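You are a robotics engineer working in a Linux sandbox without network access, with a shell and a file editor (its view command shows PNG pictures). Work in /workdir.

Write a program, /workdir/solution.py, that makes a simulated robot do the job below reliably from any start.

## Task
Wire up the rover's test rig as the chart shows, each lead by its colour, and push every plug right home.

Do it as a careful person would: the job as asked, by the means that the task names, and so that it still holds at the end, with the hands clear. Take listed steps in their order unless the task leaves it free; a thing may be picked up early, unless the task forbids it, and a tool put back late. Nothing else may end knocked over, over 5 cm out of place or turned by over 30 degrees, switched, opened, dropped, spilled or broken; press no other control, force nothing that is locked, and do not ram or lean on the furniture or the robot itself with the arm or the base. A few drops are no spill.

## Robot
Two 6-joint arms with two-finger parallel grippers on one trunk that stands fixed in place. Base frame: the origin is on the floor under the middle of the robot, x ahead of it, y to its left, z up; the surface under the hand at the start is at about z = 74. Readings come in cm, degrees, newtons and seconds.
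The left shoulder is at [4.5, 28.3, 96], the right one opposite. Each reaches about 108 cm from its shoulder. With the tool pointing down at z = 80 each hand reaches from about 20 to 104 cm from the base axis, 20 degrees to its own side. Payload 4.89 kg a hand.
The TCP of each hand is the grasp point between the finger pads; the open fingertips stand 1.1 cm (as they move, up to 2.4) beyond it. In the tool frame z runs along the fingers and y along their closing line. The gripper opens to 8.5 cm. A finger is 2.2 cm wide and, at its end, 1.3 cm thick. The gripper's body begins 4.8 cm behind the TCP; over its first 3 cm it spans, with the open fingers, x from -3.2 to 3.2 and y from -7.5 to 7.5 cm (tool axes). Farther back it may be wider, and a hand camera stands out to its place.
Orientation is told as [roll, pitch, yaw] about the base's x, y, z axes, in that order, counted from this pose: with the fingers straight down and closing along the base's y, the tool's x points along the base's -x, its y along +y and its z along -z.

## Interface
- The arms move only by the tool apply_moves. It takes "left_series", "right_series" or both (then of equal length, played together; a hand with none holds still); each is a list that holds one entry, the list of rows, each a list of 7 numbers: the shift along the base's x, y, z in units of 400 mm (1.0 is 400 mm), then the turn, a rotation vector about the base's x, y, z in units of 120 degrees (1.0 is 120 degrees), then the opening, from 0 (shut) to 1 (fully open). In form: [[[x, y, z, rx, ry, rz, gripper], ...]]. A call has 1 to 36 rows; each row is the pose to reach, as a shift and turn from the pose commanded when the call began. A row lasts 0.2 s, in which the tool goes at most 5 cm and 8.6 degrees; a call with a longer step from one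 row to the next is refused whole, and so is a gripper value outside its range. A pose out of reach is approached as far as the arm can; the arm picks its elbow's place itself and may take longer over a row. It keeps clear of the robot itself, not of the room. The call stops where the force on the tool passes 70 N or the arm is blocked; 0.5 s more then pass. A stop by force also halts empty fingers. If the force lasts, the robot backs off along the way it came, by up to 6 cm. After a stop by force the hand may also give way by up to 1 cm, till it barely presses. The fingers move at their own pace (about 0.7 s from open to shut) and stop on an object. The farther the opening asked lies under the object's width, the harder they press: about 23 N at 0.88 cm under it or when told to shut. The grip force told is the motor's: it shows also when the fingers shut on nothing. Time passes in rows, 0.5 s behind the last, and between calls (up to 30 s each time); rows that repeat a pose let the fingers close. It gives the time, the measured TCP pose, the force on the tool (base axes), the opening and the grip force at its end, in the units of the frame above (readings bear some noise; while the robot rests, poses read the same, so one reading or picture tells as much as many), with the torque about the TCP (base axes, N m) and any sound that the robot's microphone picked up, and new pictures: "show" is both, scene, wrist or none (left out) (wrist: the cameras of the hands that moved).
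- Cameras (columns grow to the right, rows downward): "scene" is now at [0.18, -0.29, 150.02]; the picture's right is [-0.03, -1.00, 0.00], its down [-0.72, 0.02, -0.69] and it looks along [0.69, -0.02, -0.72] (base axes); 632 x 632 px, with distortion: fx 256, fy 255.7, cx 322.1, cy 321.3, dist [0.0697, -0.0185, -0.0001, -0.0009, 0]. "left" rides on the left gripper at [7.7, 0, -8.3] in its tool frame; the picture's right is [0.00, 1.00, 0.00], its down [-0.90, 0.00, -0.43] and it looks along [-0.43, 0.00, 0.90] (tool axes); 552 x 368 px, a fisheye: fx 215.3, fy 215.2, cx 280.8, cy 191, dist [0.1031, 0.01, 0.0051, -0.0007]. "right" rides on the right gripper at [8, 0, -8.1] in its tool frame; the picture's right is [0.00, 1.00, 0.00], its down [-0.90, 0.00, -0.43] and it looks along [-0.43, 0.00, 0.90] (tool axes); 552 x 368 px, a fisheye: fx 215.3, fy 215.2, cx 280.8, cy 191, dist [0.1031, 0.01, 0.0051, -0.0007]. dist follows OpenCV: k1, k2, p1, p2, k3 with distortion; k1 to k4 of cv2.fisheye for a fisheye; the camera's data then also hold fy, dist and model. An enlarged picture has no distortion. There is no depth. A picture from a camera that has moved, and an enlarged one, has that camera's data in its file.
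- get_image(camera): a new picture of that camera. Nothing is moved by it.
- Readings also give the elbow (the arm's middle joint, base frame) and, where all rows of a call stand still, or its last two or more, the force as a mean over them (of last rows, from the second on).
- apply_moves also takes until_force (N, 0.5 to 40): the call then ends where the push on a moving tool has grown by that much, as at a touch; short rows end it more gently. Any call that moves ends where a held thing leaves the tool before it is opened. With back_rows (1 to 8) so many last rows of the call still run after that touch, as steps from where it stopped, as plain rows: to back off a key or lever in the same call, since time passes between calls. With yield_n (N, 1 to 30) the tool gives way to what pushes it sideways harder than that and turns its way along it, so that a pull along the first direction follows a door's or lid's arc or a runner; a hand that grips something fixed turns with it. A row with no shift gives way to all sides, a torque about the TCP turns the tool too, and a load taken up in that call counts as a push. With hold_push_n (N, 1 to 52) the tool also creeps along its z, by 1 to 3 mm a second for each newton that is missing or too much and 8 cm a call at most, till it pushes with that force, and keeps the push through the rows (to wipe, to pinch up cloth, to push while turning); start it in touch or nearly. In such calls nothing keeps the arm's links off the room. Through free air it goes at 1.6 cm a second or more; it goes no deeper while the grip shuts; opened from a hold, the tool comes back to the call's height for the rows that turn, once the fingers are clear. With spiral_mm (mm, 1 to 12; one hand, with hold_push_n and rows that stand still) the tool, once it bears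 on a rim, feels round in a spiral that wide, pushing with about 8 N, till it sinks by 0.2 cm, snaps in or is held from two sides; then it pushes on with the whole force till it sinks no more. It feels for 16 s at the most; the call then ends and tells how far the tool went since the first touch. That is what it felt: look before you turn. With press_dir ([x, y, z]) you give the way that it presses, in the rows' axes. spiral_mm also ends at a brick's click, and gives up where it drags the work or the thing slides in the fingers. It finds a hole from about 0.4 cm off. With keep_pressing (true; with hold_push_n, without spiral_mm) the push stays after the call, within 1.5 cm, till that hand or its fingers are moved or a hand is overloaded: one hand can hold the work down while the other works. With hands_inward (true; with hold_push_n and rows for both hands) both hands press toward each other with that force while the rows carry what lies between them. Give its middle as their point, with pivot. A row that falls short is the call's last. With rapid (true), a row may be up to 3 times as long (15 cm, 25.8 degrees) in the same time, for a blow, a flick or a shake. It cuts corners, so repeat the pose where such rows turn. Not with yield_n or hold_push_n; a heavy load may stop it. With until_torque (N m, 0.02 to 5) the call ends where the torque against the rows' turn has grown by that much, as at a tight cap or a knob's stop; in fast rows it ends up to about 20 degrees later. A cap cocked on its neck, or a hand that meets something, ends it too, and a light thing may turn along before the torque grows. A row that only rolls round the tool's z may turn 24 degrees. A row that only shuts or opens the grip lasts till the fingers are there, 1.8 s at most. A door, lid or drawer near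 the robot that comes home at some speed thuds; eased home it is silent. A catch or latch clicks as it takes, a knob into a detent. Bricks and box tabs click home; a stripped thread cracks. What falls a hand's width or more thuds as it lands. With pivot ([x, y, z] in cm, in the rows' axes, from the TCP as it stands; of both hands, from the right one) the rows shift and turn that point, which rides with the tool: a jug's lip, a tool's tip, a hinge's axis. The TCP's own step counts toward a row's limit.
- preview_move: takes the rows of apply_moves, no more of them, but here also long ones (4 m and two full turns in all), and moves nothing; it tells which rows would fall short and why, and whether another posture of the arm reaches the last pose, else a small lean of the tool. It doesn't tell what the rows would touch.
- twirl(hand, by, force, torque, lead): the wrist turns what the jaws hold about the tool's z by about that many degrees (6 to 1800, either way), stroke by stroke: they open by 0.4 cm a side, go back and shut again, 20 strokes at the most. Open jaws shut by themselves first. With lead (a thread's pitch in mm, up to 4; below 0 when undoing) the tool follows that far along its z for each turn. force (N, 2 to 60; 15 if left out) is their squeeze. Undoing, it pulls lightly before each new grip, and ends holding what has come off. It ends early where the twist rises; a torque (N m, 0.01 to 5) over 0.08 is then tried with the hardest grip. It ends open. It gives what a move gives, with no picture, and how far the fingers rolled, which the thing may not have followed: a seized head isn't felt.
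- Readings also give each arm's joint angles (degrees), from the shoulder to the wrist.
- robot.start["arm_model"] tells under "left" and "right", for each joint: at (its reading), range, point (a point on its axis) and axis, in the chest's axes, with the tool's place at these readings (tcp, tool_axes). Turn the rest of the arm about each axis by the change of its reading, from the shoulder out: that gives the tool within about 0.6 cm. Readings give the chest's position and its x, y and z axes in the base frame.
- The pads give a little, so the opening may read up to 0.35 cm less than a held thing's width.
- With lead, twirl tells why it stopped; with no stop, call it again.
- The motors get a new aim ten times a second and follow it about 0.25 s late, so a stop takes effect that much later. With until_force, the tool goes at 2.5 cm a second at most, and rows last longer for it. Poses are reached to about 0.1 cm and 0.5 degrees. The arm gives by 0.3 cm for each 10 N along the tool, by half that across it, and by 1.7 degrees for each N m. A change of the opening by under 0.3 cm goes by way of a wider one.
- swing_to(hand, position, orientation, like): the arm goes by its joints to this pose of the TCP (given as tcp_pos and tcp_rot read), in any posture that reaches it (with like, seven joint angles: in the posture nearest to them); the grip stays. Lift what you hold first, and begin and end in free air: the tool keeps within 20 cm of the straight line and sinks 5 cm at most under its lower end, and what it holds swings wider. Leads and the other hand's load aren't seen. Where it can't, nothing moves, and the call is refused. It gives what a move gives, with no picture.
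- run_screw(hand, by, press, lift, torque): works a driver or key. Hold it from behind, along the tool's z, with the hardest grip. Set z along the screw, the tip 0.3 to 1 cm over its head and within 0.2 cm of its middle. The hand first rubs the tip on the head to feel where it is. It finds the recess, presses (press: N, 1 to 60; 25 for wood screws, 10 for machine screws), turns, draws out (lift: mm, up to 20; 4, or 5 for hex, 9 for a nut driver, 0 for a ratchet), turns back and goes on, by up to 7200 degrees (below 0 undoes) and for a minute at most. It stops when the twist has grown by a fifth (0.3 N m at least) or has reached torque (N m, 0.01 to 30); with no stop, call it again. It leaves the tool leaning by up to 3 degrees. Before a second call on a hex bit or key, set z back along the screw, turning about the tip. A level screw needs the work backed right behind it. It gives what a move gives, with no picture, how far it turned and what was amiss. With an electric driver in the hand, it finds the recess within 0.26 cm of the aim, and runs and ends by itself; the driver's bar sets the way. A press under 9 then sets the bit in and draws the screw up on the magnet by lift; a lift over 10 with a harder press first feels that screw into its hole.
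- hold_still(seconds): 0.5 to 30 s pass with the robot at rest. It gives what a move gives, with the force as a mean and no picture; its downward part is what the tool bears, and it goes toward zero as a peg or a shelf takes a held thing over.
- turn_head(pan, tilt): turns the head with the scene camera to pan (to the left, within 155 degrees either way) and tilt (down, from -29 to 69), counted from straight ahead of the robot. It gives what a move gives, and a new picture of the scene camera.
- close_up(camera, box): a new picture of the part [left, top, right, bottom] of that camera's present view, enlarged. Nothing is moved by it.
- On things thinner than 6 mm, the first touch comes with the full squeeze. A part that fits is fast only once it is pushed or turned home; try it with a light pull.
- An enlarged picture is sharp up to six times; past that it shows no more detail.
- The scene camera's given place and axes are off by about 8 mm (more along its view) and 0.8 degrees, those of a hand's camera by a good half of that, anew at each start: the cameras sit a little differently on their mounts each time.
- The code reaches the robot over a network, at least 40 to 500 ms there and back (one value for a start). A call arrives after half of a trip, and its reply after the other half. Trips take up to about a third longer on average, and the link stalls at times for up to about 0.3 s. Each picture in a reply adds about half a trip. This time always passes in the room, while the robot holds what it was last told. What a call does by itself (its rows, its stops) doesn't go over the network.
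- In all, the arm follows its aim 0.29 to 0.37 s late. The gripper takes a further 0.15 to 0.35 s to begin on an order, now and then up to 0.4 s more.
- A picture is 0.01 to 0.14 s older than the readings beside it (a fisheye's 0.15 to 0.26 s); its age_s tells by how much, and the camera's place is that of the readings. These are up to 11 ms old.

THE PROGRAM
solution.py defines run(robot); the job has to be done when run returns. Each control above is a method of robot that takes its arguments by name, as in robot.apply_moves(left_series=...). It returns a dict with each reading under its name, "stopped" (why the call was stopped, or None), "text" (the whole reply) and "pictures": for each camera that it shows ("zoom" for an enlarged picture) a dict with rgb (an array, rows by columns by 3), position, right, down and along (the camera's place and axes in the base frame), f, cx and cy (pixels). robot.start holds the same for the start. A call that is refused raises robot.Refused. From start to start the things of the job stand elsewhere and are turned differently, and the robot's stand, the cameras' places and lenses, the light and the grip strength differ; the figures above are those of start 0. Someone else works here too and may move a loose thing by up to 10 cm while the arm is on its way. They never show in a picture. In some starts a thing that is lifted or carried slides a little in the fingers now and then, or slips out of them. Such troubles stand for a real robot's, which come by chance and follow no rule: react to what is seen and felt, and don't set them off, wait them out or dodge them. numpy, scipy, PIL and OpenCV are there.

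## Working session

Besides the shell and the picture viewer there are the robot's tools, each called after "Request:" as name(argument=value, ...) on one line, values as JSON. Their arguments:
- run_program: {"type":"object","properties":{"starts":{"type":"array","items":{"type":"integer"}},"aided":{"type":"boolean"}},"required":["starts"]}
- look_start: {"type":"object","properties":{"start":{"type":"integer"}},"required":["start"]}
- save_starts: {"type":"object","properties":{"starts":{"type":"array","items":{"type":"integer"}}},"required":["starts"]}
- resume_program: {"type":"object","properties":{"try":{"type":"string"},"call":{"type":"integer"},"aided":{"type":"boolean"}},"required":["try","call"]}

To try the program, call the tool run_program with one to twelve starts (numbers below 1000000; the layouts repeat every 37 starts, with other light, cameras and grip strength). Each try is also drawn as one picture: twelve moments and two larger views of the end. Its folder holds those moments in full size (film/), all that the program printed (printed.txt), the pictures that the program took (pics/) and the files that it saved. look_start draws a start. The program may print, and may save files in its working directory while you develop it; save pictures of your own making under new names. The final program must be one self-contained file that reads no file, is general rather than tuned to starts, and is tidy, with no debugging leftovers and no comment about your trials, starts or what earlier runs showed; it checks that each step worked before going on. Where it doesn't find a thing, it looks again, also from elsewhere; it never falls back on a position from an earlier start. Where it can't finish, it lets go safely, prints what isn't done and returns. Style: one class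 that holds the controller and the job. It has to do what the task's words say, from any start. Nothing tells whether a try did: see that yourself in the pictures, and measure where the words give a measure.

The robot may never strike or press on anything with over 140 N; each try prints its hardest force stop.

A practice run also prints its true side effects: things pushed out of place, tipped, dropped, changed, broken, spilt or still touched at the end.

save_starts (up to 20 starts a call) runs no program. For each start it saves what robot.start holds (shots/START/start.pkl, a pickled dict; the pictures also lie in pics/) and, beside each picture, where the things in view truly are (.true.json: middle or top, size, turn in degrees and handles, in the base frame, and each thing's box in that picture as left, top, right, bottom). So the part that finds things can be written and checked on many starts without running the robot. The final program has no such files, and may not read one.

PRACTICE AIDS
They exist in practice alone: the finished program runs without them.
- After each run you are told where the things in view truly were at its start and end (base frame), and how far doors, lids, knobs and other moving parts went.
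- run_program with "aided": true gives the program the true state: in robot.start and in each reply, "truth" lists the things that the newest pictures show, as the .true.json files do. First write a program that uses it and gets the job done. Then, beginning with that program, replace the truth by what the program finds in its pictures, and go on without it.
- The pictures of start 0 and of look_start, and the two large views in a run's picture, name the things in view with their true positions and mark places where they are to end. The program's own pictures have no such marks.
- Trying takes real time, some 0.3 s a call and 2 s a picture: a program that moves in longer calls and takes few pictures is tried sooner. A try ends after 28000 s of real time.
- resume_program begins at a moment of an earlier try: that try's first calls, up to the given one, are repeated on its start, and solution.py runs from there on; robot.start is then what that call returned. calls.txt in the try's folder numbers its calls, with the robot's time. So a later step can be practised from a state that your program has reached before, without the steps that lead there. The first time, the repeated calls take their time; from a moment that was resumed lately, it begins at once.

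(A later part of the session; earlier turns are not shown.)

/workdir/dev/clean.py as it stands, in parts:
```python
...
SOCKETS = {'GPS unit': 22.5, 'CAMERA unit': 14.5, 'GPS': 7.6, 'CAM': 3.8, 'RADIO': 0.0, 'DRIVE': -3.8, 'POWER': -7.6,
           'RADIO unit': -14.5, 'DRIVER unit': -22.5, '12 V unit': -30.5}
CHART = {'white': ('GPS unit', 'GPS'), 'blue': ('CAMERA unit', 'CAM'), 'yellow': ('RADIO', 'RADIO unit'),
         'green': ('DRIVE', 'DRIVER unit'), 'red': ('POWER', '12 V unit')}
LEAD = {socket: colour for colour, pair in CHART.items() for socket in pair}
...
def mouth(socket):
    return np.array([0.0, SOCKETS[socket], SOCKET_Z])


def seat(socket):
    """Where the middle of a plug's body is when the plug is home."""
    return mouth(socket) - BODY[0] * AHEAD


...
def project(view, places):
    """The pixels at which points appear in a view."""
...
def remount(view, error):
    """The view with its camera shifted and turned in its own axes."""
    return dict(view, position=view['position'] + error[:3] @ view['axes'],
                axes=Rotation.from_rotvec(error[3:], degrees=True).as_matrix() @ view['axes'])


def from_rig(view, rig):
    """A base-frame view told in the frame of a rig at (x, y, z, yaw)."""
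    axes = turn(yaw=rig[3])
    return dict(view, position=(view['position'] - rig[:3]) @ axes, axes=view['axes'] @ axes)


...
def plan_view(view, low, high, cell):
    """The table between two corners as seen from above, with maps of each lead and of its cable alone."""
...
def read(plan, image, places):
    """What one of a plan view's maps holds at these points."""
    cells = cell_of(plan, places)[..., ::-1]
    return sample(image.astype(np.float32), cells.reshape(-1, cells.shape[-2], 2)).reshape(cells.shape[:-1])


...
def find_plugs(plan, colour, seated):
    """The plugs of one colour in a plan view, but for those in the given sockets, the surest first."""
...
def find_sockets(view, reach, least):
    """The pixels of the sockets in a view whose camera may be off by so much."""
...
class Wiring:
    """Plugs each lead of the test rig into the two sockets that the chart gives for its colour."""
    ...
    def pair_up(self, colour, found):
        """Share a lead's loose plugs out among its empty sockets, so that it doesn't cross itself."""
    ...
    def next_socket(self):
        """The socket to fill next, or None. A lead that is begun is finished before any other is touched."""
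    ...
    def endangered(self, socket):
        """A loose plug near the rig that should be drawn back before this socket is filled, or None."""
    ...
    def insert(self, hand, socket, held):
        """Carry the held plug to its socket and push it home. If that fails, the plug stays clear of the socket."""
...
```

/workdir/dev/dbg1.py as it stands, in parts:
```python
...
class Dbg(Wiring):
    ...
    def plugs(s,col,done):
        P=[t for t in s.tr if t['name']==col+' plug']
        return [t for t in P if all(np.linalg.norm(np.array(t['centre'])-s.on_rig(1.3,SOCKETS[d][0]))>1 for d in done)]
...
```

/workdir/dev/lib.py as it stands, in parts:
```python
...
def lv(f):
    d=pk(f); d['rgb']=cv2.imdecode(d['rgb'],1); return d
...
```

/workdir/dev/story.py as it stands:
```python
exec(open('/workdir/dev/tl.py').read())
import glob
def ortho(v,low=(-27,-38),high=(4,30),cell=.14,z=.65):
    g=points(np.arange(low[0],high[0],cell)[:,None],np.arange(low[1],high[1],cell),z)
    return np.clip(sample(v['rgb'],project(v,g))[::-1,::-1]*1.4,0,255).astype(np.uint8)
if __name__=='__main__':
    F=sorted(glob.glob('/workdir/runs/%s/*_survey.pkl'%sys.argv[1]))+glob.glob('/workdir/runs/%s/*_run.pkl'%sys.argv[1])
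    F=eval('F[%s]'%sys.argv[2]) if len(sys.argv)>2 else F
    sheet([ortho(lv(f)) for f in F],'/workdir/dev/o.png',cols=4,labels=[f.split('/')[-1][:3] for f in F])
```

```bash
cd /workdir/dev; cat > t18.py <<'EOF'
import sys,glob,time; sys.path.insert(0,'/workdir/dev')
from lib import lv
exec(open('/workdir/dev/clean.py').read())
np.set_printoptions(precision=2,suppress=True,linewidth=200)
rng=np.random.default_rng(1)
for d in sorted(glob.glob('/workdir/runs/016_start*')):
    last=lv(d+'/013_sight.pkl'); v=lv(d+'/001_sight.pkl')
    true=from_rig(remount(v,last['mount']['left']),last['rig'])
    out=[]
    for i in range(8):
        e=rng.uniform(-1,1,4)*[2.5,2,0,4]; t=time.time()
        f=find_sockets(from_rig(v,last['rig']+e),3.2,.25)
        err=max([np.linalg.norm(project(true,mouth(s))-p) for s,p in f.items()],default=-1)
        out.append('%d/%.0f'%(len(f),err))
    print(d[-7:],out,round(time.time()-t,1))
def mk(v):
    w=Wiring.__new__(Wiring); w.seated=set(v['seated']); w.failures=dict.fromkeys(SOCKETS,0); w.drawn=dict(w.failures)
    w.table=plan_view(v,(-33,-48),(0,40),0.125); w.plugs={}
    for c in CHART: w.pair_up(c,find_plugs(w.table,c,w.seated))
    return w
for d in sorted(glob.glob('/workdir/runs/015_start*')):
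    F=sorted(glob.glob(d+'/*_survey.pkl'))
    if not F: continue
    w=mk(lv(F[0])); seq=[]; t=time.time()
    print(d[-7:],' '.join('%s%.0f,%.0f'%(p['colour'][0],*p['place'][:2]) for p in w.plugs.values()))
    while (s:=w.next_socket()):
        e=w.endangered(s)
        if e: w.drawn[e]+=1; w.plugs[e]['place'][0]=-11; seq.append('draw '+LEAD[e][0]+'%.0f'%w.plugs[e]['place'][1]); continue
        seq.append('%s%s'%(LEAD[s][0].upper(),'i' if abs(SOCKETS[s])<10 else 'o')); w.seated.add(s); w.plugs[s]=dict(colour=LEAD[s],place=seat(s),yaw=0.)
    print('    ',' '.join(seq),round(time.time()-t,1))
EOF
python3 t18.py
```

```text
start14 ['5/1', '5/1', '5/1', '5/1', '4/1', '5/1', '5/1', '5/1'] 1.5
start16 ['5/1', '5/1', '5/1', '5/1', '5/1', '5/1', '5/1', '5/1'] 2.1
start17 ['6/1', '4/0', '6/1', '5/0', '5/1', '4/0', '5/1', '5/1'] 1.7
start18 ['4/0', '6/1', '6/1', '6/1', '4/0', '5/1', '4/0', '4/0'] 1.8
_start1 w-5,10 w-6,4 b-9,27 b-9,22 y-11,-14 y-12,-20 g-8,-3 g-9,-8 r-12,-24 r-13,-30
     Wo Wi Go Gi Yi Yo Ri Ro Bi Bo 0.8
start10 w-9,11 w-8,5 b-8,28 b-8,22 y-16,-5 y-17,-10 g-4,-7 g-4,-12 r-18,-17 r-17,-22
     Wo Wi draw g-7 Go Gi Yi Yo Ri Ro Bi Bo 0.6
start12 w-13,10 w-11,5 b-12,24 b-13,18 y-12,-12 y-10,-17 g-8,-0 g-7,-6 r-10,-25 r-12,-30
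     Go Gi Wo Wi Yi Yo Ri Ro Bi Bo 0.5
start13 w-9,12 w-9,6 b-18,14 b-18,8 y-6,-12 y-4,-16 g-7,-1 g-7,-6 r-5,-23 r-6,-29
     draw r-23 Go Gi Wo Wi Bo Bi draw y-16 Yi Yo Ri Ro 0.8
_start2 w-6,10 w-7,4 b-10,22 b-10,17 y-8,-15 y-7,-21 g-9,-4 g-12,-9 r-14,-22 r-12,-27
     Wo Wi Yi Yo Gi Go Ri Ro Bi Bo 0.5
_start3 w-7,11 w-9,6 b-7,23 b-8,18 y-13,-12 y-12,-17 g-9,1 g-10,-5 r-7,-28 r-11,-33
     Go Gi draw b23 draw b18 Wo Wi Yi Yo Ri Ro Bi Bo 0.9
_start4 w-11,10 w-8,5 b-5,26 b-4,20 y-10,-15 y-9,-20 g-10,-3 g-11,-9 r-6,-29 r-4,-34
     draw b20 draw b26 Wo Wi Go Gi Yi Yo Bi Bo draw r-34 Ri Ro 1.1
_start6 w-5,12 w-6,7 b-6,23 b-8,18 y-8,-14 y-7,-19 g-6,2 g-5,-3 r-5,-28 r-4,-34
     draw y-19 Go Gi draw b23 Wo Wi Yi Yo Bi Bo draw r-34 Ri Ro 1.1
_start7 w-5,10 w-7,4 b-13,14 b-15,9 y-14,-14 y-16,-17 g-5,-9 g-5,-14 r-4,-26 r-5,-31
     Wo Wi draw r-26 draw g-9 Go Gi Bi Bo Yi Yo draw r-31 Ri Ro 0.8
_start8 w-6,11 w-7,5 b-6,21 b-7,15 y-5,-12 y-8,-18 g-7,-1 g-9,-6 r-8,-28 r-10,-33
     Go Gi draw b21 Wo Wi Yi Yo Bi Bo Ri Ro 0.8
_start9 w-10,9 w-14,4 b-14,20 b-14,16 y-5,-11 y-5,-16 g-6,3 g-6,-3 r-15,-26 r-14,-32
     Go Gi Wo Wi draw y-16 Yi Yo Bi Bo Ri Ro 0.6
```

Request:
run_program(starts=[4,8,12,14,16,17,18,3,7,9,13,6], aided=true)

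```text
start 4: the program ran to its end; ended at 681 s after 351 calls; force stops 0; side effects: none; picture: runs/017_start4/film.png
truly, at the start (base frame, cm): white lead middle [58.2, 8.3, 74.4]; white plug middle [68.2, 15.9, 74.6], turned -69.0 degrees; white plug middle [70.8, 11.0, 74.6], turned -67.0 degrees; blue lead middle [62.2, 27.9, 74.3]; blue plug middle [74.4, 31.9, 74.6], turned -84.0 degrees; blue plug middle [74.9, 26.3, 74.6], turned -84.0 degrees; yellow lead middle [58.0, -14.8, 74.3]; yellow plug middle [69.3, -8.6, 74.6], turned -74.0 degrees; yellow plug middle [70.9, -14.0, 74.6], turned -74.0 degrees; green lead middle [56.7, 3.3, 74.4]; green plug middle [69.6, 3.0, 74.6], turned -102.0 degrees; green plug middle [68.3, -2.5, 74.6], turned -105.0 degrees; red lead middle [62.3, -28.7, 74.3]; red plug middle [73.2, -22.1, 74.6], turned -72.0 degrees; red plug middle [75.0, -27.4, 74.6], turned -72.0 degrees
truly, at the end (base frame, cm): white lead middle [66.2, 19.7, 75.3]; white plug middle [77.9, 29.0, 76.8], turned -90.0 degrees; white plug middle [77.9, 14.1, 76.8], turned -90.0 degrees; blue lead middle [65.8, 16.6, 75.4]; blue plug middle [77.9, 21.0, 76.8], turned -90.0 degrees; blue plug middle [77.9, 10.3, 76.8], turned -90.0 degrees; yellow lead middle [66.2, -1.9, 75.3]; yellow plug middle [78.1, 6.5, 76.8], turned -90.0 degrees; yellow plug middle [78.1, -8.0, 76.8], turned -90.0 degrees; green lead middle [66.6, -5.6, 75.4]; green plug middle [78.1, 2.7, 76.8], turned -90.0 degrees; green plug middle [78.1, -16.0, 76.8], turned -90.0 degrees; red lead middle [66.8, -12.5, 75.4]; red plug middle [77.9, -1.1, 76.8], turned -90.0 degrees; red plug middle [78.0, -24.0, 76.8], turned -90.0 degrees
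All ten plugs are home.
t=681 {}

start 8: the program ran to its end; ended at 706 s after 356 calls; force stops 0; side effects: none; picture: runs/017_start8/film.png
truly, at the start (base frame, cm): white lead middle [60.3, 21.9, 74.3]; white plug middle [73.1, 22.1, 74.6], turned -101.0 degrees; white plug middle [72.0, 16.6, 74.6], turned -101.0 degrees; blue lead middle [60.9, 33.6, 74.3]; blue plug middle [73.6, 32.1, 74.6], turned -109.0 degrees; blue plug middle [71.8, 26.8, 74.6], turned -109.0 degrees; yellow lead middle [62.0, 2.3, 74.3]; yellow plug middle [74.5, -1.1, 74.6], turned -118.0 degrees; yellow plug middle [71.9, -6.1, 74.6], turned -118.0 degrees; green lead middle [59.2, 10.7, 74.3]; green plug middle [72.2, 10.3, 74.6], turned -104.0 degrees; green plug middle [70.8, 4.9, 74.6], turned -104.0 degrees; red lead middle [58.3, -15.6, 74.3]; red plug middle [71.1, -16.4, 74.6], turned -106.0 degrees; red plug middle [69.5, -21.8, 74.6], turned -106.0 degrees
truly, at the end (base frame, cm): white lead middle [66.2, 24.7, 75.3]; white plug middle [77.9, 34.0, 76.8], turned -89.0 degrees; white plug middle [77.9, 19.1, 76.8], turned -89.0 degrees; blue lead middle [65.8, 21.7, 75.5]; blue plug middle [77.9, 26.0, 76.8], turned -90.0 degrees; blue plug middle [77.9, 15.3, 76.8], turned -90.0 degrees; yellow lead middle [66.1, 3.3, 75.3]; yellow plug middle [78.1, 11.5, 76.8], turned -90.0 degrees; yellow plug middle [78.1, -3.0, 76.8], turned -90.0 degrees; green lead middle [66.6, 0.2, 75.3]; green plug middle [78.1, 7.7, 76.8], turned -91.0 degrees; green plug middle [78.1, -11.0, 76.8], turned -90.0 degrees; red lead middle [66.8, -7.4, 75.5]; red plug middle [78.0, 3.9, 76.8], turned -90.0 degrees; red plug middle [78.0, -19.0, 76.8], turned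 -90.0 degrees
All ten plugs are home.
t=705 {}

start 12: the program ran to its end; ended at 595 s after 306 calls; force stops 0; side effects: none; picture: runs/017_start12/film.png
truly, at the start (base frame, cm): white lead middle [57.0, -2.4, 74.3]; white plug middle [66.4, 6.5, 74.6], turned -59.0 degrees; white plug middle [68.8, 1.5, 74.6], turned -61.0 degrees; blue lead middle [54.5, 19.7, 74.3]; blue plug middle [67.2, 20.2, 74.6], turned -100.0 degrees; blue plug middle [66.2, 14.6, 74.6], turned -100.0 degrees; yellow lead middle [56.8, -23.6, 74.4]; yellow plug middle [67.1, -15.8, 74.6], turned -68.0 degrees; yellow plug middle [69.3, -20.8, 74.6], turned -70.0 degrees; green lead middle [60.1, -9.5, 74.4]; green plug middle [72.0, -4.0, 74.6], turned -73.0 degrees; green plug middle [72.8, -9.5, 74.6], turned -80.0 degrees; red lead middle [56.3, -27.5, 74.5]; red plug middle [69.1, -28.4, 74.6], turned -106.0 degrees; red plug middle [67.3, -33.8, 74.6], turned -102.0 degrees
truly, at the end (base frame, cm): white lead middle [66.2, 9.7, 75.3]; white plug middle [77.9, 19.0, 76.8], turned -90.0 degrees; white plug middle [77.9, 4.1, 76.8], turned -90.0 degrees; blue lead middle [65.8, 6.6, 75.5]; blue plug middle [77.9, 11.0, 76.9], turned -90.0 degrees; blue plug middle [77.9, 0.3, 76.8], turned -91.0 degrees; yellow lead middle [67.8, -15.3, 75.4]; yellow plug middle [78.1, -3.5, 76.8], turned -89.0 degrees; yellow plug middle [78.2, -18.0, 76.8], turned -90.0 degrees; green lead middle [66.4, -15.8, 75.4]; green plug middle [78.1, -7.3, 76.8], turned -90.0 degrees; green plug middle [78.2, -26.0, 76.8], turned -90.0 degrees; red lead middle [67.3, -20.8, 75.8]; red plug middle [78.0, -11.1, 76.8], turned -90.0 degrees; red plug middle [78.0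, -34.0, 76.8], turned -90.0 degrees
All ten plugs are home.
t=595 {}

start 14: the program ran to its end; ended at 795 s after 371 calls; force stops 0; side effects: none; picture: runs/017_start14/film.png
truly, at the start (base frame, cm): white lead middle [64.7, 19.7, 74.3]; white plug middle [77.3, 21.7, 74.6], turned -94.0 degrees; white plug middle [76.9, 16.1, 74.6], turned -94.0 degrees; blue lead middle [66.5, 36.8, 74.3]; blue plug middle [78.6, 32.8, 74.6], turned -121.0 degrees; blue plug middle [75.7, 28.0, 74.6], turned -121.0 degrees; yellow lead middle [63.0, -7.1, 74.3]; yellow plug middle [74.2, -0.7, 74.6], turned -73.0 degrees; yellow plug middle [75.9, -6.0, 74.6], turned -73.0 degrees; green lead middle [68.4, 4.7, 74.3]; green plug middle [80.4, 9.5, 74.6], turned -81.0 degrees; green plug middle [81.3, 4.0, 74.6], turned -81.0 degrees; red lead middle [70.6, -23.6, 74.3]; red plug middle [81.8, -17.5, 74.6], turned -74.0 degrees; red plug middle [83.4, -22.8, 74.6], turned -74.0 degrees
truly, at the end (base frame, cm): white lead middle [76.5, 23.9, 75.1]; white plug middle [87.9, 34.0, 76.7], turned -89.0 degrees; white plug middle [87.9, 19.1, 76.8], turned -90.0 degrees; blue lead middle [75.8, 21.5, 75.5]; blue plug middle [87.9, 26.0, 76.8], turned -90.0 degrees; blue plug middle [87.9, 15.3, 76.8], turned -90.0 degrees; yellow lead middle [76.2, 2.8, 75.4]; yellow plug middle [88.1, 11.5, 76.8], turned -90.0 degrees; yellow plug middle [88.1, -3.0, 76.8], turned -90.0 degrees; green lead middle [76.5, -0.2, 75.3]; green plug middle [88.1, 7.7, 76.8], turned -90.0 degrees; green plug middle [88.1, -11.0, 76.8], turned -91.0 degrees; red lead middle [76.8, -7.4, 75.5]; red plug middle [88.0, 3.9, 76.8], turned -90.0 degrees; red plug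 middle [88.0, -19.0, 76.8], turned -90.0 degrees
All ten plugs are home.
t=795 {'RADIO unit': 3}

start 16: the program ran to its end; ended at 724 s after 368 calls; force stops 0; side effects: none; picture: runs/017_start16/film.png
truly, at the start (base frame, cm): white lead middle [61.2, 8.2, 74.3]; white plug middle [73.9, 10.0, 74.6], turned -94.0 degrees; white plug middle [73.4, 4.4, 74.6], turned -94.0 degrees; blue lead middle [67.2, 22.7, 74.3]; blue plug middle [79.8, 24.7, 74.6], turned -94.0 degrees; blue plug middle [79.4, 19.1, 74.6], turned -94.0 degrees; yellow lead middle [59.4, -18.8, 74.3]; yellow plug middle [72.1, -16.6, 74.6], turned -93.0 degrees; yellow plug middle [71.8, -22.2, 74.6], turned -93.0 degrees; green lead middle [66.6, -0.1, 74.3]; green plug middle [79.5, -0.8, 74.6], turned -105.0 degrees; green plug middle [78.0, -6.2, 74.6], turned -106.0 degrees; red lead middle [64.7, -39.9, 74.3]; red plug middle [75.1, -32.5, 74.6], turned -67.0 degrees; red plug middle [77.3, -37.7, 74.6], turned -67.0 degrees
truly, at the end (base frame, cm): white lead middle [71.1, 10.0, 75.3]; white plug middle [82.9, 19.0, 76.8], turned -90.0 degrees; white plug middle [82.9, 4.1, 76.8], turned -90.0 degrees; blue lead middle [70.8, 7.0, 75.5]; blue plug middle [82.9, 11.0, 76.8], turned -90.0 degrees; blue plug middle [82.9, 0.3, 76.8], turned -90.0 degrees; yellow lead middle [71.0, -11.5, 75.4]; yellow plug middle [83.1, -3.5, 76.8], turned -90.0 degrees; yellow plug middle [83.1, -18.0, 76.8], turned -90.0 degrees; green lead middle [71.7, -14.7, 75.3]; green plug middle [83.1, -7.3, 76.8], turned -90.0 degrees; green plug middle [83.1, -26.0, 76.8], turned -91.0 degrees; red lead middle [71.8, -22.4, 75.5]; red plug middle [82.9, -11.1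, 76.8], turned -90.0 degrees; red plug middle [83.0, -34.0, 76.8], turned -90.0 degrees
All ten plugs are home.
t=724 {'RADIO unit': 1}

start 17: the program ran to its end; ended at 873 s after 400 calls; force stops 0; side effects: none; picture: runs/017_start17/film.png
truly, at the start (base frame, cm): white lead middle [59.7, 13.1, 74.3]; white plug middle [71.1, 18.9, 74.6], turned -76.0 degrees; white plug middle [72.5, 13.5, 74.6], turned -76.0 degrees; blue lead middle [62.7, 33.1, 74.3]; blue plug middle [75.3, 34.7, 74.6], turned -96.0 degrees; blue plug middle [74.8, 29.1, 74.6], turned -96.0 degrees; yellow lead middle [56.1, -8.5, 74.4]; yellow plug middle [68.7, -5.6, 74.6], turned -87.0 degrees; yellow plug middle [68.7, -11.0, 74.7], turned -92.0 degrees; green lead middle [62.1, 0.0, 74.3]; green plug middle [72.5, 7.7, 74.6], turned -66.0 degrees; green plug middle [74.8, 2.6, 74.6], turned -66.0 degrees; red lead middle [60.8, -15.5, 74.4]; red plug middle [73.3, -15.5, 74.6], turned -100.0 degrees; red plug middle [72.5, -21.1, 74.6], turned -101.0 degrees
truly, at the end (base frame, cm): white lead middle [66.0, 21.3, 75.3]; white plug middle [77.9, 29.0, 76.8], turned -90.0 degrees; white plug middle [77.9, 14.1, 76.8], turned -90.0 degrees; blue lead middle [65.7, 15.3, 75.4]; blue plug middle [77.9, 21.0, 76.8], turned -90.0 degrees; blue plug middle [77.9, 10.3, 76.8], turned -90.0 degrees; yellow lead middle [67.0, -1.9, 75.5]; yellow plug middle [78.1, 6.5, 76.8], turned -90.0 degrees; yellow plug middle [78.1, -8.0, 76.8], turned -90.0 degrees; green lead middle [66.3, -5.8, 75.6]; green plug middle [78.1, 2.7, 76.8], turned -90.0 degrees; green plug middle [78.1, -16.0, 76.8], turned -91.0 degrees; red lead middle [67.0, -11.5, 75.6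]; red plug middle [78.0, -1.1, 76.8], turned -90.0 degrees; red plug middle [78.0, -24.0, 76.8], turned -90.0 degrees
All ten plugs are home.
t=873 {'RADIO unit': 3}

start 18: the program ran to its end; ended at 772 s after 398 calls; force stops 0; side effects: none; picture: runs/017_start18/film.png
truly, at the start (base frame, cm): white lead middle [54.1, 16.2, 74.3]; white plug middle [66.4, 19.5, 74.6], turned -88.0 degrees; white plug middle [66.6, 13.9, 74.6], turned -88.0 degrees; blue lead middle [55.9, 33.8, 74.3]; blue plug middle [68.3, 36.6, 74.6], turned -90.0 degrees; blue plug middle [68.3, 31.0, 74.6], turned -90.0 degrees; yellow lead middle [52.8, -9.2, 74.3]; yellow plug middle [64.2, -3.3, 74.6], turned -75.0 degrees; yellow plug middle [65.7, -8.7, 74.6], turned -75.0 degrees; green lead middle [56.6, 6.7, 74.3]; green plug middle [69.3, 9.1, 74.6], turned -91.0 degrees; green plug middle [69.1, 3.5, 74.6], turned -91.0 degrees; red lead middle [57.1, -18.4, 74.3]; red plug middle [68.9, -13.5, 74.6], turned -80.0 degrees; red plug middle [69.9, -19.0, 74.6], turned -80.0 degrees; wiring chart middle [98.3, 17.8, 87.3], turned -91.0 degrees
truly, at the end (base frame, cm): white lead middle [61.2, 24.7, 75.3]; white plug middle [72.9, 34.0, 76.8], turned -89.0 degrees; white plug middle [72.9, 19.1, 76.8], turned -90.0 degrees; blue lead middle [60.8, 21.7, 75.5]; blue plug middle [72.9, 26.0, 76.8], turned -90.0 degrees; blue plug middle [72.9, 15.3, 76.8], turned -91.0 degrees; yellow lead middle [61.2, 3.1, 75.4]; yellow plug middle [73.1, 11.5, 76.9], turned -90.0 degrees; yellow plug middle [73.1, -3.0, 76.8], turned -90.0 degrees; green lead middle [61.5, -0.5, 75.4]; green plug middle [73.1, 7.7, 76.8], turned -91.0 degrees; green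 plug middle [73.1, -11.0, 76.8], turned -90.0 degrees; red lead middle [61.8, -7.4, 75.4]; red plug middle [73.0, 3.9, 76.8], turned -90.0 degrees; red plug middle [73.0, -19.0, 76.8], turned -90.0 degrees
All ten plugs are home.
t=772 {}

start 3: the program ran to its end; ended at 634 s after 316 calls; force stops 0; side effects: none; picture: runs/017_start3/film.png
truly, at the start (base frame, cm): white lead middle [59.9, 9.5, 74.4]; white plug middle [72.3, 7.1, 74.6], turned -111.0 degrees; white plug middle [70.3, 1.9, 74.6], turned -113.0 degrees; blue lead middle [59.4, 17.3, 74.4]; blue plug middle [72.0, 19.6, 74.6], turned -91.0 degrees; blue plug middle [71.6, 14.3, 74.6], turned -95.0 degrees; yellow lead middle [55.3, -21.8, 74.3]; yellow plug middle [66.5, -15.0, 74.6], turned -75.0 degrees; yellow plug middle [68.0, -20.7, 74.7], turned -70.0 degrees; green lead middle [57.3, -3.2, 74.3]; green plug middle [70.2, -2.9, 74.6], turned -101.0 degrees; green plug middle [69.1, -8.4, 74.6], turned -101.0 degrees; red lead middle [60.5, -26.6, 74.4]; red plug middle [72.2, -31.9, 74.6], turned -121.0 degrees; red plug middle [68.7, -36.2, 74.6], turned -126.0 degrees
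truly, at the end (base frame, cm): white lead middle [69.3, 6.9, 75.7]; white plug middle [77.9, 19.0, 76.8], turned -89.0 degrees; white plug middle [77.9, 4.1, 76.8], turned -90.0 degrees; blue lead middle [66.5, 6.9, 75.4]; blue plug middle [77.9, 11.0, 76.8], turned -90.0 degrees; blue plug middle [77.9, 0.4, 76.8], turned -91.0 degrees; yellow lead middle [66.8, -11.5, 75.5]; yellow plug middle [78.1, -3.5, 76.8], turned -89.0 degrees; yellow plug middle [78.1, -17.9, 76.8], turned -90.0 degrees; green lead middle [66.5, -15.5, 75.3]; green plug middle [78.2, -7.2, 76.8], turned -90.0 degrees; green plug middle [78.2, -25.9, 76.8], turned -90.0 degrees; red lead middle [67.0, -21.2, 75.8]; red plug middle [78.0, -11.1, 76.8], turned -90.0 degrees; red plug middle [78.0, -34.0, 76.8], turned -90.0 degrees
All ten plugs are home.
t=634 {}

start 7: the program ran to its end; ended at 801 s after 407 calls; force stops 0; side effects: none; picture: runs/017_start7/film.png
truly, at the start (base frame, cm): white lead middle [71.2, 21.1, 74.3]; white plug middle [83.9, 20.9, 74.6], turned -103.0 degrees; white plug middle [82.6, 15.5, 74.6], turned -103.0 degrees; blue lead middle [63.0, 25.7, 74.4]; blue plug middle [75.8, 25.7, 74.6], turned -103.0 degrees; blue plug middle [74.5, 20.2, 74.6], turned -104.0 degrees; yellow lead middle [63.0, -8.5, 74.3]; yellow plug middle [75.6, -2.3, 74.6], turned -67.0 degrees; yellow plug middle [73.4, -5.7, 74.6], turned -52.0 degrees; green lead middle [72.6, 3.3, 74.3]; green plug middle [84.4, 2.9, 74.6], turned -89.0 degrees; green plug middle [84.5, -2.7, 74.6], turned -89.0 degrees; red lead middle [72.1, -15.8, 74.3]; red plug middle [84.8, -14.1, 74.6], turned -95.0 degrees; red plug middle [84.1, -19.5, 74.6], turned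 -100.0 degrees
truly, at the end (base frame, cm): white lead middle [75.9, 26.4, 75.4]; white plug middle [87.9, 34.0, 76.8], turned -90.0 degrees; white plug middle [87.9, 19.1, 76.8], turned -90.0 degrees; blue lead middle [75.8, 21.6, 75.3]; blue plug middle [87.9, 26.0, 76.8], turned -90.0 degrees; blue plug middle [87.9, 15.3, 76.8], turned -90.0 degrees; yellow lead middle [76.0, 3.7, 75.3]; yellow plug middle [88.1, 11.5, 76.8], turned -90.0 degrees; yellow plug middle [88.1, -3.0, 76.8], turned -90.0 degrees; green lead middle [77.1, 1.1, 75.3]; green plug middle [88.1, 7.7, 76.8], turned -90.0 degrees; green plug middle [88.1, -10.9, 76.8], turned -92.0 degrees; red lead middle [76.8, -7.4, 75.5]; red plug middle [88.0, 3.9, 76.8], turned -90.0 degrees; red plug middle [88.0, -19.0, 76.8], turned -90.0 degrees
All ten plugs are home.
t=801 {'CAM': 3, 'RADIO': 1}

start 9: the program ran to its end; ended at 788 s after 383 calls; force stops 0; side effects: none; picture: runs/017_start9/film.png
truly, at the start (base frame, cm): white lead middle [61.4, 18.9, 74.4]; white plug middle [73.9, 15.0, 74.6], turned -118.0 degrees; white plug middle [70.4, 10.4, 74.6], turned -117.0 degrees; blue lead middle [57.4, 23.4, 74.3]; blue plug middle [69.8, 26.8, 74.6], turned -87.0 degrees; blue plug middle [69.9, 21.8, 74.7], turned -85.0 degrees; yellow lead middle [66.7, -8.3, 74.3]; yellow plug middle [79.0, -4.4, 74.6], turned -85.0 degrees; yellow plug middle [79.5, -10.0, 74.6], turned -85.0 degrees; green lead middle [66.0, 4.2, 74.3]; green plug middle [78.2, 9.5, 74.6], turned -89.0 degrees; green plug middle [78.3, 3.9, 74.6], turned -89.0 degrees; red lead middle [57.2, -24.8, 74.3]; red plug middle [69.0, -19.8, 74.6], turned -80.0 degrees; red plug middle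 [70.0, -25.3, 74.6], turned -80.0 degrees
truly, at the end (base frame, cm): white lead middle [71.2, 19.9, 75.3]; white plug middle [83.0, 29.0, 76.8], turned -90.0 degrees; white plug middle [82.9, 14.1, 76.8], turned -90.0 degrees; blue lead middle [70.9, 17.0, 75.4]; blue plug middle [82.9, 21.0, 76.8], turned -90.0 degrees; blue plug middle [82.9, 10.3, 76.8], turned -91.0 degrees; yellow lead middle [71.3, -2.3, 75.4]; yellow plug middle [83.1, 6.5, 76.8], turned -90.0 degrees; yellow plug middle [83.1, -8.0, 76.8], turned -90.0 degrees; green lead middle [71.4, -6.1, 75.3]; green plug middle [83.1, 2.7, 76.8], turned -91.0 degrees; green plug middle [83.1, -16.0, 76.8], turned -90.0 degrees; red lead middle [71.8, -12.4, 75.4]; red plug middle [83.0, -1.1, 76.8], turned -90.0 degrees; red plug middle [83.0, -24.0, 76.8], turned -90.0 degrees
All ten plugs are home.
t=787 {'CAM': 3}

start 13: the program ran to its end; ended at 1051 s after 516 calls; force stops 0; side effects: none; picture: runs/017_start13/film.png
truly, at the start (base frame, cm): white lead middle [62.9, 10.7, 74.3]; white plug middle [75.6, 13.4, 74.6], turned -97.0 degrees; white plug middle [74.9, 7.8, 74.6], turned -97.0 degrees; blue lead middle [53.9, 10.2, 74.2]; blue plug middle [65.7, 15.0, 74.6], turned -80.0 degrees; blue plug middle [66.6, 9.5, 74.6], turned -80.0 degrees; yellow lead middle [66.9, -15.9, 74.4]; yellow plug middle [77.8, -10.0, 74.6], turned -75.0 degrees; yellow plug middle [79.9, -14.0, 74.6], turned -74.0 degrees; green lead middle [64.7, -0.8, 74.3]; green plug middle [77.6, 0.9, 74.6], turned -95.0 degrees; green plug middle [77.1, -4.7, 74.6], turned -95.0 degrees; red lead middle [66.3, -21.5, 74.3]; red plug middle [79.1, -21.6, 74.6], turned -102.0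 degrees; red plug middle [77.8, -27.0, 74.6], turned -103.0 degrees
truly, at the end (base frame, cm): white lead middle [71.0, 15.5, 75.4]; white plug middle [82.9, 24.0, 76.8], turned -90.0 degrees; white plug middle [82.9, 9.1, 76.8], turned -90.0 degrees; blue lead middle [70.8, 11.6, 75.3]; blue plug middle [82.9, 16.0, 76.8], turned -90.0 degrees; blue plug middle [82.9, 5.3, 76.8], turned -90.0 degrees; yellow lead middle [72.1, -6.9, 75.6]; yellow plug middle [83.1, 1.5, 76.8], turned -90.0 degrees; yellow plug middle [83.1, -12.9, 76.8], turned -91.0 degrees; green lead middle [71.3, -11.0, 75.5]; green plug middle [83.1, -2.3, 76.8], turned -91.0 degrees; green plug middle [83.1, -21.0, 76.8], turned -90.0 degrees; red lead middle [71.9, -17.1, 75.5]; red plug middle [83.0, -6.1, 76.8], turned -90.0 degrees; red plug middle [83.0, -29.0, 76.8], turned -90.0 degrees
All ten plugs are home.
t=1051 {'RADIO unit': 3}

start 6: the program ran to its end; ended at 745 s after 346 calls; force stops 0; side effects: none; picture: runs/017_start6/film.png
truly, at the start (base frame, cm): white lead middle [56.6, 2.1, 74.3]; white plug middle [69.2, 3.6, 74.6], turned -96.0 degrees; white plug middle [68.6, -1.9, 74.6], turned -96.0 degrees; blue lead middle [55.0, 16.1, 74.3]; blue plug middle [67.7, 14.4, 74.6], turned -110.0 degrees; blue plug middle [65.8, 9.2, 74.6], turned -110.0 degrees; yellow lead middle [54.3, -26.0, 74.3]; yellow plug middle [66.6, -22.1, 74.6], turned -85.0 degrees; yellow plug middle [67.1, -27.7, 74.6], turned -85.0 degrees; green lead middle [56.7, -10.1, 74.3]; green plug middle [69.0, -6.1, 74.6], turned -84.0 degrees; green plug middle [69.6, -11.6, 74.6], turned -84.0 degrees; red lead middle [57.2, -40.1, 74.3]; red plug middle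 [69.5, -36.9, 74.6], turned -88.0 degrees; red plug middle [69.7, -42.5, 74.6], turned -88.0 degrees
truly, at the end (base frame, cm): white lead middle [61.2, 4.9, 75.3]; white plug middle [72.9, 14.0, 76.8], turned -90.0 degrees; white plug middle [72.9, -0.9, 76.8], turned -90.0 degrees; blue lead middle [60.8, 1.9, 75.5]; blue plug middle [72.9, 6.0, 76.8], turned -90.0 degrees; blue plug middle [72.9, -4.7, 76.8], turned -90.0 degrees; yellow lead middle [61.0, -16.5, 75.4]; yellow plug middle [73.1, -8.5, 76.8], turned -89.0 degrees; yellow plug middle [73.1, -23.0, 76.8], turned -90.0 degrees; green lead middle [61.9, -19.2, 75.3]; green plug middle [73.1, -12.3, 76.8], turned -90.0 degrees; green plug middle [73.1, -31.0, 76.8], turned -90.0 degrees; red lead middle [61.8, -27.4, 75.5]; red plug middle [73.0, -16.1, 76.8], turned -90.0 degrees; red plug middle [73.0, -39.0, 76.8], turned -90.0 degrees
All ten plugs are home.
t=744 {}
```

```bash
cd /workdir/dev; for f in head see job; do cp $f.py ${f}_v5.py; done; for s in 14 17 7 9 13; do echo == $s; python3 acts.py 017_start$s | sed -e 's/ s0\.[0-9]*//; s/risk://; s/grip \[/g[/; s/<F8.[0-9]* STOP> //' | cut -c1-190; done
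```

```text
== 14
1 (GPS unit) w[-12. 10.25] y-6 {0.00 room:2.03} hov{} g[-0.12 0. 0. ] -4.10 2.05 pT1.79 HOME
5 (GPS) w[-11.88 4.5 ] y-39 {0.00 room:3.52} hov{} g[-0.12 0. 0. ] -36.20 3.47 pT1.78 HOME
9 (DRIVER unit) g[-8.12 -7.62] y9 {0.02 room:2.19} hov{} g[-0.12 0. 0. ] 8.80 2.10 pT1.79 HOME
13 (DRIVE) g[-8.75 -2.25] y33 {0.00 room:5.11} hov{} g[-0.12 -0. 0. ] 33.46 5.18 pT1.80 HOME
17 (RADIO) y[-15.25 -12.25] y18 {0.10 room:2.08} hov{green:[0. 0.1] white:[0. 0.39]} g[-0.12 0. 0. ] 16.33 2.18 way [0. 0. 0.] brush=T pT1.81 HOME
22 (RADIO unit) y[-11.38 -19.25] y-33 {0.00 room:5.81} hov{green:[0.56 0.87]} g[-0.12 -0. 0. ] -33.44 5.84 way [ 0. -1.25 0. ] brush=T pT1.81
26 (RADIO unit) y[-11.25 -19.25] y-33 {0.00 room:5.70} hov{green:[2.11 0. ]} g[-0.12 0. 0. ] -33.65 5.82 way [ 0. -1.75 0. ] brush=T pT1.81
30 (RADIO unit) y[-11.25 -19.5 ] y-39 {0.00 room:5.42} hov{green:[2.36 0. ]} g[-0.12 -0. 0. ] -36.17 5.59 TOW pT0.12 tow=None
32 (RADIO unit) y[-14.38 -17. ] y-39 {0.00 room:9.42} hov{green:[1.91 0. ]} g[-0.12 0. 0. ] -35.15 9.47 way [ 0. -1.5 0. ] brush=T pT1.80 HOME
37 (CAM) b[-13.5 16.5] y-30 {0.63 room:2.16} hov{} g[-0.12 -0. 0. ] -30.98 2.19 pT1.82 HOME
41 (CAMERA unit) b[-6.88 23.12] y27 {0.00 room:0.47} hov{white:[0.24 1.8 ]} g[-0.5 -0. 0. ] 26.23 0.52 way [0. 1. 0.] brush=T pT1.81 HOME
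46 (POWER) r[-7.38 -29. ] y15 {0.19 room:2.08} hov{} g[-0.12 0. 0. ] 15.66 2.18 pT1.79 <F6.69 STOP> HOME
50 (12 V unit) r[-5.5 -34. ] y-42 {0.00 room:1.46} hov{} g[-0.12 0. 0. ] -41.81 1.56 pT1.80 HOME
54
== 17
1 DRAW_BACK POWER hov{} g[-0.12 -0. 0. ] -9.79 1.94 TOW pT0.23 tow=None
3 (DRIVER unit) g[-4.62 -3.88] y24 {0.02 room:1.48} hov{} g[-0.12 -0. 0. ] 24.35 1.55 pT1.77 HOME
7 (DRIVE) g[-6.88 1. ] y39 {0.00 room:1.75} hov{} g[-0.12 -0. 0. ] 38.83 1.68 pT1.80 <F6.11 STOP> HOME
11 DRAW_BACK CAM hov{} g[-0.12 -0. 0. ] -5.88 2.15 TOW pT0.24 tow=None
13 (GPS unit) w[-8.25 12.5 ] y12 {0.03 room:1.97} hov{} g[-0.12 -0. 0. ] 14.56 2.01 pT1.83 HOME
17 (GPS) w[-6.38 7.12] y-15 {0.00 room:3.81} hov{} g[-0.12 -0. 0. ] -14.01 4.03 pT1.77 HOME
21 (RADIO) y[-10.75 -12. ] y3 {0.14 room:2.07} hov{} g[-0.12 -0. 0. ] 3.05 2.03 pT1.83 HOME
25 (RADIO unit) y[-8.5 -19.5] y-9 {0.00 room:-0.85} hov{red:[0. 0.42] green:[0.13 4.38]} hem g[-0.12 0. 0. ] -9.02 -0.98 TOW pT0.32 tow=None
27 (RADIO unit) y[-12.5 -15.62] y-12 {0.00 room:-1.05} hov{red:[0. 6.82] green:[0. 3.69]} hem g[-0.12 -0. 0. ] -8.88 -1.07 TOW pT0.31 tow=None
29 (RADIO unit) y[-17.12 -12.12] y-3 {0.00 room:2.18} hov{red:[0. 1.2] green:[0. 3.07]} g[-0.12 -0. 0. ] -3.27 2.27 TOW pT0.00 tow=None
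31 (RADIO unit) y[-17.12 -12.12] y-3 {0.00 room:2.18} hov{red:[0. 1.59] green:[0. 3.14]} g[-0.12 0. 0. ] -2.86 2.28 way [0. 0.25 0. ] brush=T pT1.84 HOME
36 (POWER) r[-9.25 -19. ] y-36 {0.27 room:2.81} hov{green:[0. 4.42]} g[-0.12 0. 0. ] -41.84 2.42 way [0. 0.75 0. ] brush=T pT1.80 HOME
41 (12 V unit) r[-13.25 -24.12] y-36 {0.00 room:4.40} hov{} g[-0.12 0. 0. ] -38.90 4.17 pT1.80 HOME
45 DRAW_BACK CAMERA unit hov{} g[-0.12 -0. 0. ] -6.11 1.94 TOW pT0.24 tow=None
47 (CAM) b[-10.75 22. ] y-15 {0.07 room:2.81} hov{white:[1.36 1.08]} g[-0.12 0. 0. ] -14.34 2.89 way [0. 2. 0.] brush=T pT1.82 HOME
52 (CAMERA unit) b[-10.75 28.88] y45 {0.00 room:5.62} hov{} g[-0.12 -0. 0. ] 46.17 5.63 pT1.79 HOME
56
== 7
1 (GPS unit) w[-5.38 9.5 ] y-15 {0.06 room:2.14} hov{} g[-0.12 0. 0. ] -13.86 2.03 pT1.80 HOME
5 (GPS) w[-6.62 4. ] y-15 {0.00 room:4.06} hov{} g[-0.12 -0. 0. ] -14.34 4.20 pT1.86 HOME
9 DRAW_BACK POWER hov{} g[-0.12 -0. 0. ] -5.19 1.88 TOW pT0.24 tow=None
11 DRAW_BACK DRIVE hov{} g[-0.12 -0. 0. ] 0.73 2.19 TOW pT0.22 tow=None
13 (DRIVER unit) g[-4.88 -14.12] y-3 {0.00 room:3.17} hov{} g[-0.12 -0. 0. ] -1.95 3.24 pT1.80 HOME
17 (DRIVE) g[-6.62 -6.5 ] y42 {0.00 room:2.58} hov{} g[-0.12 -0. 0. ] 41.14 2.96 pT1.80 HOME
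21 (CAM) b[-13.5 9.88] y156 {0.09 room:0.57} hov{white:[2.13 0. ]} g[-0.12 -0. 0. ] -20.81 0.59 way [ 0. -2. 0.] brush=T pF2.58
24 (CAM) b[-12.25 12.25] y-12 {0.09 room:-1.02} hov{blue:[0. 0.13] white:[0. 3.05]} hem g[-0.12 -0. 0. ] -11.85 -1.00 TOW pT0.20 tow=None
26 (CAM) b[-16.38 11.88] y12 {0.08 room:0.58} hov{blue:[0. 2.35] white:[0. 2.57]} g[-0.12 0. 0. ] 9.70 0.29 TOW pT0.34 tow=None
28 (CAMERA unit) b[-13.62 14.38] y-3 {0.00 room:3.43} hov{} g[-0.12 0. 0. ] -5.61 3.14 pT1.77 HOME
32 (CAM) b[-14. 3.38] y-39 {0.00 room:5.99} hov{} g[-0.12 -0. 0. ] -39.26 6.09 pT1.81 <F6.00 STOP> HOME
36 (RADIO) y[-13.88 -13.75] y21 {0.00 room:-0.53} hov{yellow:[0. 0.14]} hem g[-0.12 -0. 0. ] 21.89 -0.72 TOW pT0.31 tow=None
38 (RADIO) y[-18. -12.75] y6 {0.00 room:0.38} hov{yellow:[0. 0.14] green:[0. 4.34]} g[-0.12 -0. 0. ] 6.87 0.55 way [0. 0.5 0. ] brush=T pT1.81 <F6.91 STOP> HOME
43 (RADIO unit) y[-12.5 -18.75] y-39 {0.00 room:2.05} hov{red:[0. 0.68]} g[-0.12 -0. 0. ] -40.89 2.22 way [0. 0. 0.] brush=T pT1.80 HOME
48 (POWER) r[-10.5 -24.25] y3 {0.28 room:3.43} hov{} g[-0.12 0. 0. ] 5.49 3.70 pT1.78 HOME
52 (12 V unit) r[-5.38 -30.75] y-33 {0.00 room:1.74} hov{} g[-0.12 0. 0. ] -33.10 1.91 pT1.79 HOME
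56
== 9
1 (DRIVER unit) g[-6.25 -2.62] y0 {0.13 room:2.17} hov{} g[-0.12 -0. 0. ] 0.54 2.17 pT1.83 HOME
5 (DRIVE) g[-6.25 2.62] y33 {0.00 room:2.61} hov{} g[-0.12 -0. 0. ] 32.19 2.63 pT1.80 <F6.10 STOP> HOME
9 (GPS unit) w[-10.5 8.62] y-30 {0.02 room:2.26} hov{} g[-0.12 0. 0. ] -27.29 2.02 pT1.80 HOME
13 (GPS) w[-13.12 3. ] y-45 {0.00 room:8.97} hov{} g[-0.12 0. 0. ] -44.63 9.03 pT1.81 HOME
17 DRAW_BACK RADIO unit hov{} g[-0.12 0. 0. ] 5.21 2.10 TOW pT0.22 tow=None
19 (RADIO) y[-5.5 -10.88] y3 {0.12 room:3.12} hov{} g[-0.12 0. 0. ] 1.37 2.95 pT1.79 HOME
23 (RADIO unit) y[-7.12 -19.88] y-21 {0.00 room:1.65} hov{green:[0. 5.18]} g[-0.12 -0. 0. ] -24.01 2.58 way [0.25 0.75 0. ] brush=T pT1.78 HOME
28 (POWER) r[-15.25 -26.38] y9 {0.00 room:2.09} hov{} g[-0.12 0. 0. ] 9.99 2.14 pT1.79 HOME
32 (12 V unit) r[-13.38 -31.88] y-57 {0.00 room:8.88} hov{} g[-0.12 -0. 0. ] -59.21 8.98 pT1.79 HOME
36 (CAM) b[-9.62 21.38] y6 {0.40 room:-0.17} hov{blue:[0. 0.14] white:[2.07 0. ]} hem g[-0.12 0. 0. ] -3.54 -0.32 TOW pT0.32 tow=None
38 (CAM) b[-10.5 22.25] y27 {0.39 room:-1.04} hov{blue:[0. 0.13] white:[0. 3.27]} hem g[-0.12 0. 0. ] 24.88 -1.06 TOW pT0.32 tow=None
40 (CAM) b[-15.62 20.62] y48 {0.38 room:1.42} hov{blue:[0. 3.96] white:[0. 1.97]} g[-0.12 0. 0. ] 50.14 1.49 TOW pT0.31 tow=None
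42 (CAM) b[-18.5 15.75] y27 {0.00 room:2.05} hov{white:[0. 3.14]} g[-0.12 -0. 0. ] 26.32 2.09 way [0. 0. 0.] brush=T pT1.79 HOME
47 (CAMERA unit) b[-15.25 24.5 ] y48 {0.00 room:6.01} hov{} g[-0.12 -0. 0. ] 48.80 6.11 pT1.79 HOME
51 pT1.82 NOSNAP
== 13
1 DRAW_BACK POWER hov{white:[0. 0.16]} g[-0.12 -0. 0. ] -12.14 1.94 TOW pT0.23 tow=None
3 (DRIVER unit) g[-7.25 -6.25] y-6 {0.04 room:1.19} hov{} g[-0.12 0. 0. ] -5.18 1.23 pT1.79 <F8.09 STOP snap> HOME
7 (DRIVE) g[-6.5 -0.75] y33 {0.00 room:2.86} hov{} g[-0.12 0. 0. ] 31.22 3.09 pT1.82 HOME
11 (GPS unit) w[-8.62 12. ] y-9 {0.01 room:2.17} hov{} g[-0.12 0. 0. ] -7.75 1.97 pT1.81 <F6.39 STOP> HOME
15 (GPS) w[-9.12 6.25] y3 {0.00 room:4.93} hov{} g[-0.12 -0. 0. ] 0.41 4.73 pT1.80 HOME
19 (CAMERA unit) b[-18.5 13.62] y9 {0.00 room:1.98} hov{white:[0. 0.8]} g[-0.12 0. 0. ] 9.76 1.87 way [0. 0. 0.] brush=T pT1.81 <F6.79 STOP> HOME
24 (CAM) b[-12.62 2.38] y-45 {0.00 room:6.13} hov{} g[-0.12 0. 0. ] -46.00 6.41 pT1.78 HOME
28 DRAW_BACK RADIO unit hov{white:[0. 0.12]} g[-0.12 -0. 0. ] 15.80 0.91 TOW pT0.27 tow=None < pop>
30 pT1.81 NOSNAP inspFalse (DRIVER unit) g[-9.75 -26.75] y-33 {0.00 room:0.35} hov{red:[0. 3.02]} g[-0.5 0. 0. ] -33.49 0.34 way [0. 1. 0.] brush=T pT1.77 HOME
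38 (RADIO) y[-10.5 -13.12] y15 {0.23 room:1.19} hov{} g[-0.12 0. 0. ] 14.75 1.21 pT1.81 HOME
42 (RADIO unit) y[-6.25 -20.12] y-3 {0.00 room:-0.73} hov{red:[0. 0.9] green:[0. 4.44] white:[0. 0.27]} hem g[-0.12 0.2 0. ] -3.47 -0.79 TOW pT0.28 tow=None
44 (RADIO unit) y[-12. -17.] y-3 {0.00 room:-0.54} hov{red:[0. 4.72] green:[0.02 3.69]} hem g[-0.9 0. 0. ] -11.31 -0.41 TOW pT0.23 tow=None
46 (RADIO unit) y[-14.88 -12.88] y-15 {0.00 room:-0.15} hov{red:[0. 3.33] green:[0. 1.94]} g[-0.9 0. 0. ] -25.53 0.20 TOW pT0.01 tow=None
48 (RADIO unit) y[-14.75 -13. ] y-15 {0.00 room:-0.43} hov{red:[0. 2.76] green:[0. 1.55]} g[-0.9 0. 0. ] -24.82 -0.03 way [0. 0.5 0. ] brush=T pT1.82 HOME
53 (POWER) r[-8.75 -15.75] y-15 {0.20 room:2.05} hov{yellow:[0. 5.15]} g[-0.12 0. 0. ] -17.09 2.11 way [ 0. -0.5 0. ] brush=T pT1.80 HOME
58 (12 V unit) r[-13.38 -25.38] y-39 {0.00 room:4.55} hov{} g[-0.12 0. 0. ] -42.03 5.03 pT1.78 HOME
62 pT1.78 NOSNAP pT1.83 NOSNAP pT1.77 NOSNAP pT1.80 <F30.40 STOP> NOSNAP pT1.81 NOSNAP
```

```bash
cd /workdir/dev; awk '/pic 28 survey/,/pic 35 /' ../runs/017_start13/log.txt | cut -c1-260; python3 story.py 017_start13 6:14; grep -c . ../runs/017_start13/calls.txt
```

```text
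 390 c192    pic 28 survey
 390 c192 survey 6 (y[ -6.62 -11.5 ] y18 s0.76 y[ -5.5  -15.88] y15 s0.78 r[-11.38 -22.12] y-9 s0.83 r[ -6.62 -28.62] y-9 s0.80) [0.3 0.3 0.4 0.3]
 390 c192 DRAW_BACK RADIO unit
 395 c194    pic 29 hover
 395 c194      fit_plug fit0.83 [-0.03  0.01 -0.    0.   -0.    0.8 ]
 395 c194   hover right 0 y[ -5.74 -15.89] y16 s0.90 err[ 0.1  -0.06  0.05] tyaw16 tilt90 {white:[0.   0.12]}  grip [-0.12 -0.    0.  ] 15.80 0.91
 395 c194 TOW right 0 RADIO unit <pic>
 408 c199   pinch right [-11.   -17.49   0.35] R[ 0.   0.  18.8] 0.06 -> True 0.27 [-10.87 -17.57   2.44]
 408 c199 PULL right RADIO unit 18.80 6.36
 414 c201   pull -> None
 420 c203      mv r {until_force:3} ([-17.17 -19.01  10.99] R[ 0.2 -0.2  9.6]) F [ 0.9  0.1 -0.9] gap 1.36 stopped in row 19 (right hand): the force on the tool changed by as much as was asked; the commanded pose now 
 422 c204      mv r {until_force:3} ([-17.04 -19.05  11.62] R[ 0.3 -0.5  9.7]) F [ 1.9   0.51 -0.3 ] gap 1.36 stopped in row 4 (right hand): the force on the tool changed by as much as was asked; the commanded pose now l
 422 c204   tow -> None
 422 c204   draw_back -> None
 425 c205      mv r {} ([-32.35 -47.75  26.17] R[-0.2 -0.1  0.1]) F [ 0.1 -0.9  0.3] gap 1.36 None heard: pop
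 425 c206    pic 30 survey
 425 c206 INSPECT DRIVE
 430 c208    pic 31 inspect
 430 c208      fit_plug fit0.85 [-0.21 -0.07  0.    0.    3.86  7.33]
 439 c212   pinch right [-1.6  -3.93  2.95] R[0. 0. 0.] 2.50 -> True 1.81 [-1.51 -3.8   4.93]
 443 c214      mv r {until_force:20} ([-1.24 -3.79  4.96] R[-0.1  0.5  0.1]) F [-3.21  1.69  1.6 ] gap 1.81 stopped in row 12 (right hand): the force on the tool changed by as much as was asked; the commanded pose now 
 448 c217      mv r {until_force:25.49} ([-1.24 -3.78  4.96] R[-0.3  0.5  0.1]) F [-4.1  -0.81  3.4 ] gap 1.81 stopped in row 10 (right hand): the force on the tool changed by as much as was asked; the commanded pose now 
 454 c220      mv r {until_force:28.60} ([-1.23 -3.78  4.97] R[-0.2  0.8  0.1]) F [-4.5   1.09  0.6 ] gap 1.81 stopped in row 11 (right hand): the force on the tool changed by as much as was asked; the commanded pose now 
 455 c221   press_home right -> False 1.81 [-1.25 -3.78  4.95]
 463 c225    pic 32 inspect
 463 c225      fit_plug fit0.71 [-0.13  0.01 -0.01 -0.    4.7   0.53]
 463 c225   inspect -> True
 463 c225 INSPECT DRIVER unit
 466 c227    pic 33 inspect
 466 c227      fit_plug fit0.00 [0. 0. 0. 0. 0. 0.]
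 466 c227   inspect -> False
 466 c227 survey 5 (y[-10.5  -13.12] y15 s0.77 y[-11.5  -18.25] y15 s0.78 g[ -9.75 -26.75] y-33 s0.79 r[-11.25 -22.  ] y-9 s0.82 r[ -8.   -29.62] y-6 s0.82) [0.3 0.2 0.2 0.2 0.2]
 466 c227 PLAN (DRIVER unit) g[ -9.75 -26.75] y-33 s0.79 {risk:0.00 room:0.35}
 470 c229    pic 34 hover
 470 c229      fit_plug fit0.58 [-0.   -0.03 -0.    0.    0.   -0.49]
 470 c229   hover right 0 g[ -9.97 -26.8 ] y-33 s0.90 err[ 0.01 -0.08 -0.05] tyaw-34 tilt90 {red:[0.   3.02]}  grip [-0.5  0.   0. ] -33.49 0.34
 470 c229 BRUSH right 0 DRIVER unit <pic>
 470 c229    way [0. 1. 0.]
 485 c238    pic 35 brush
516
```

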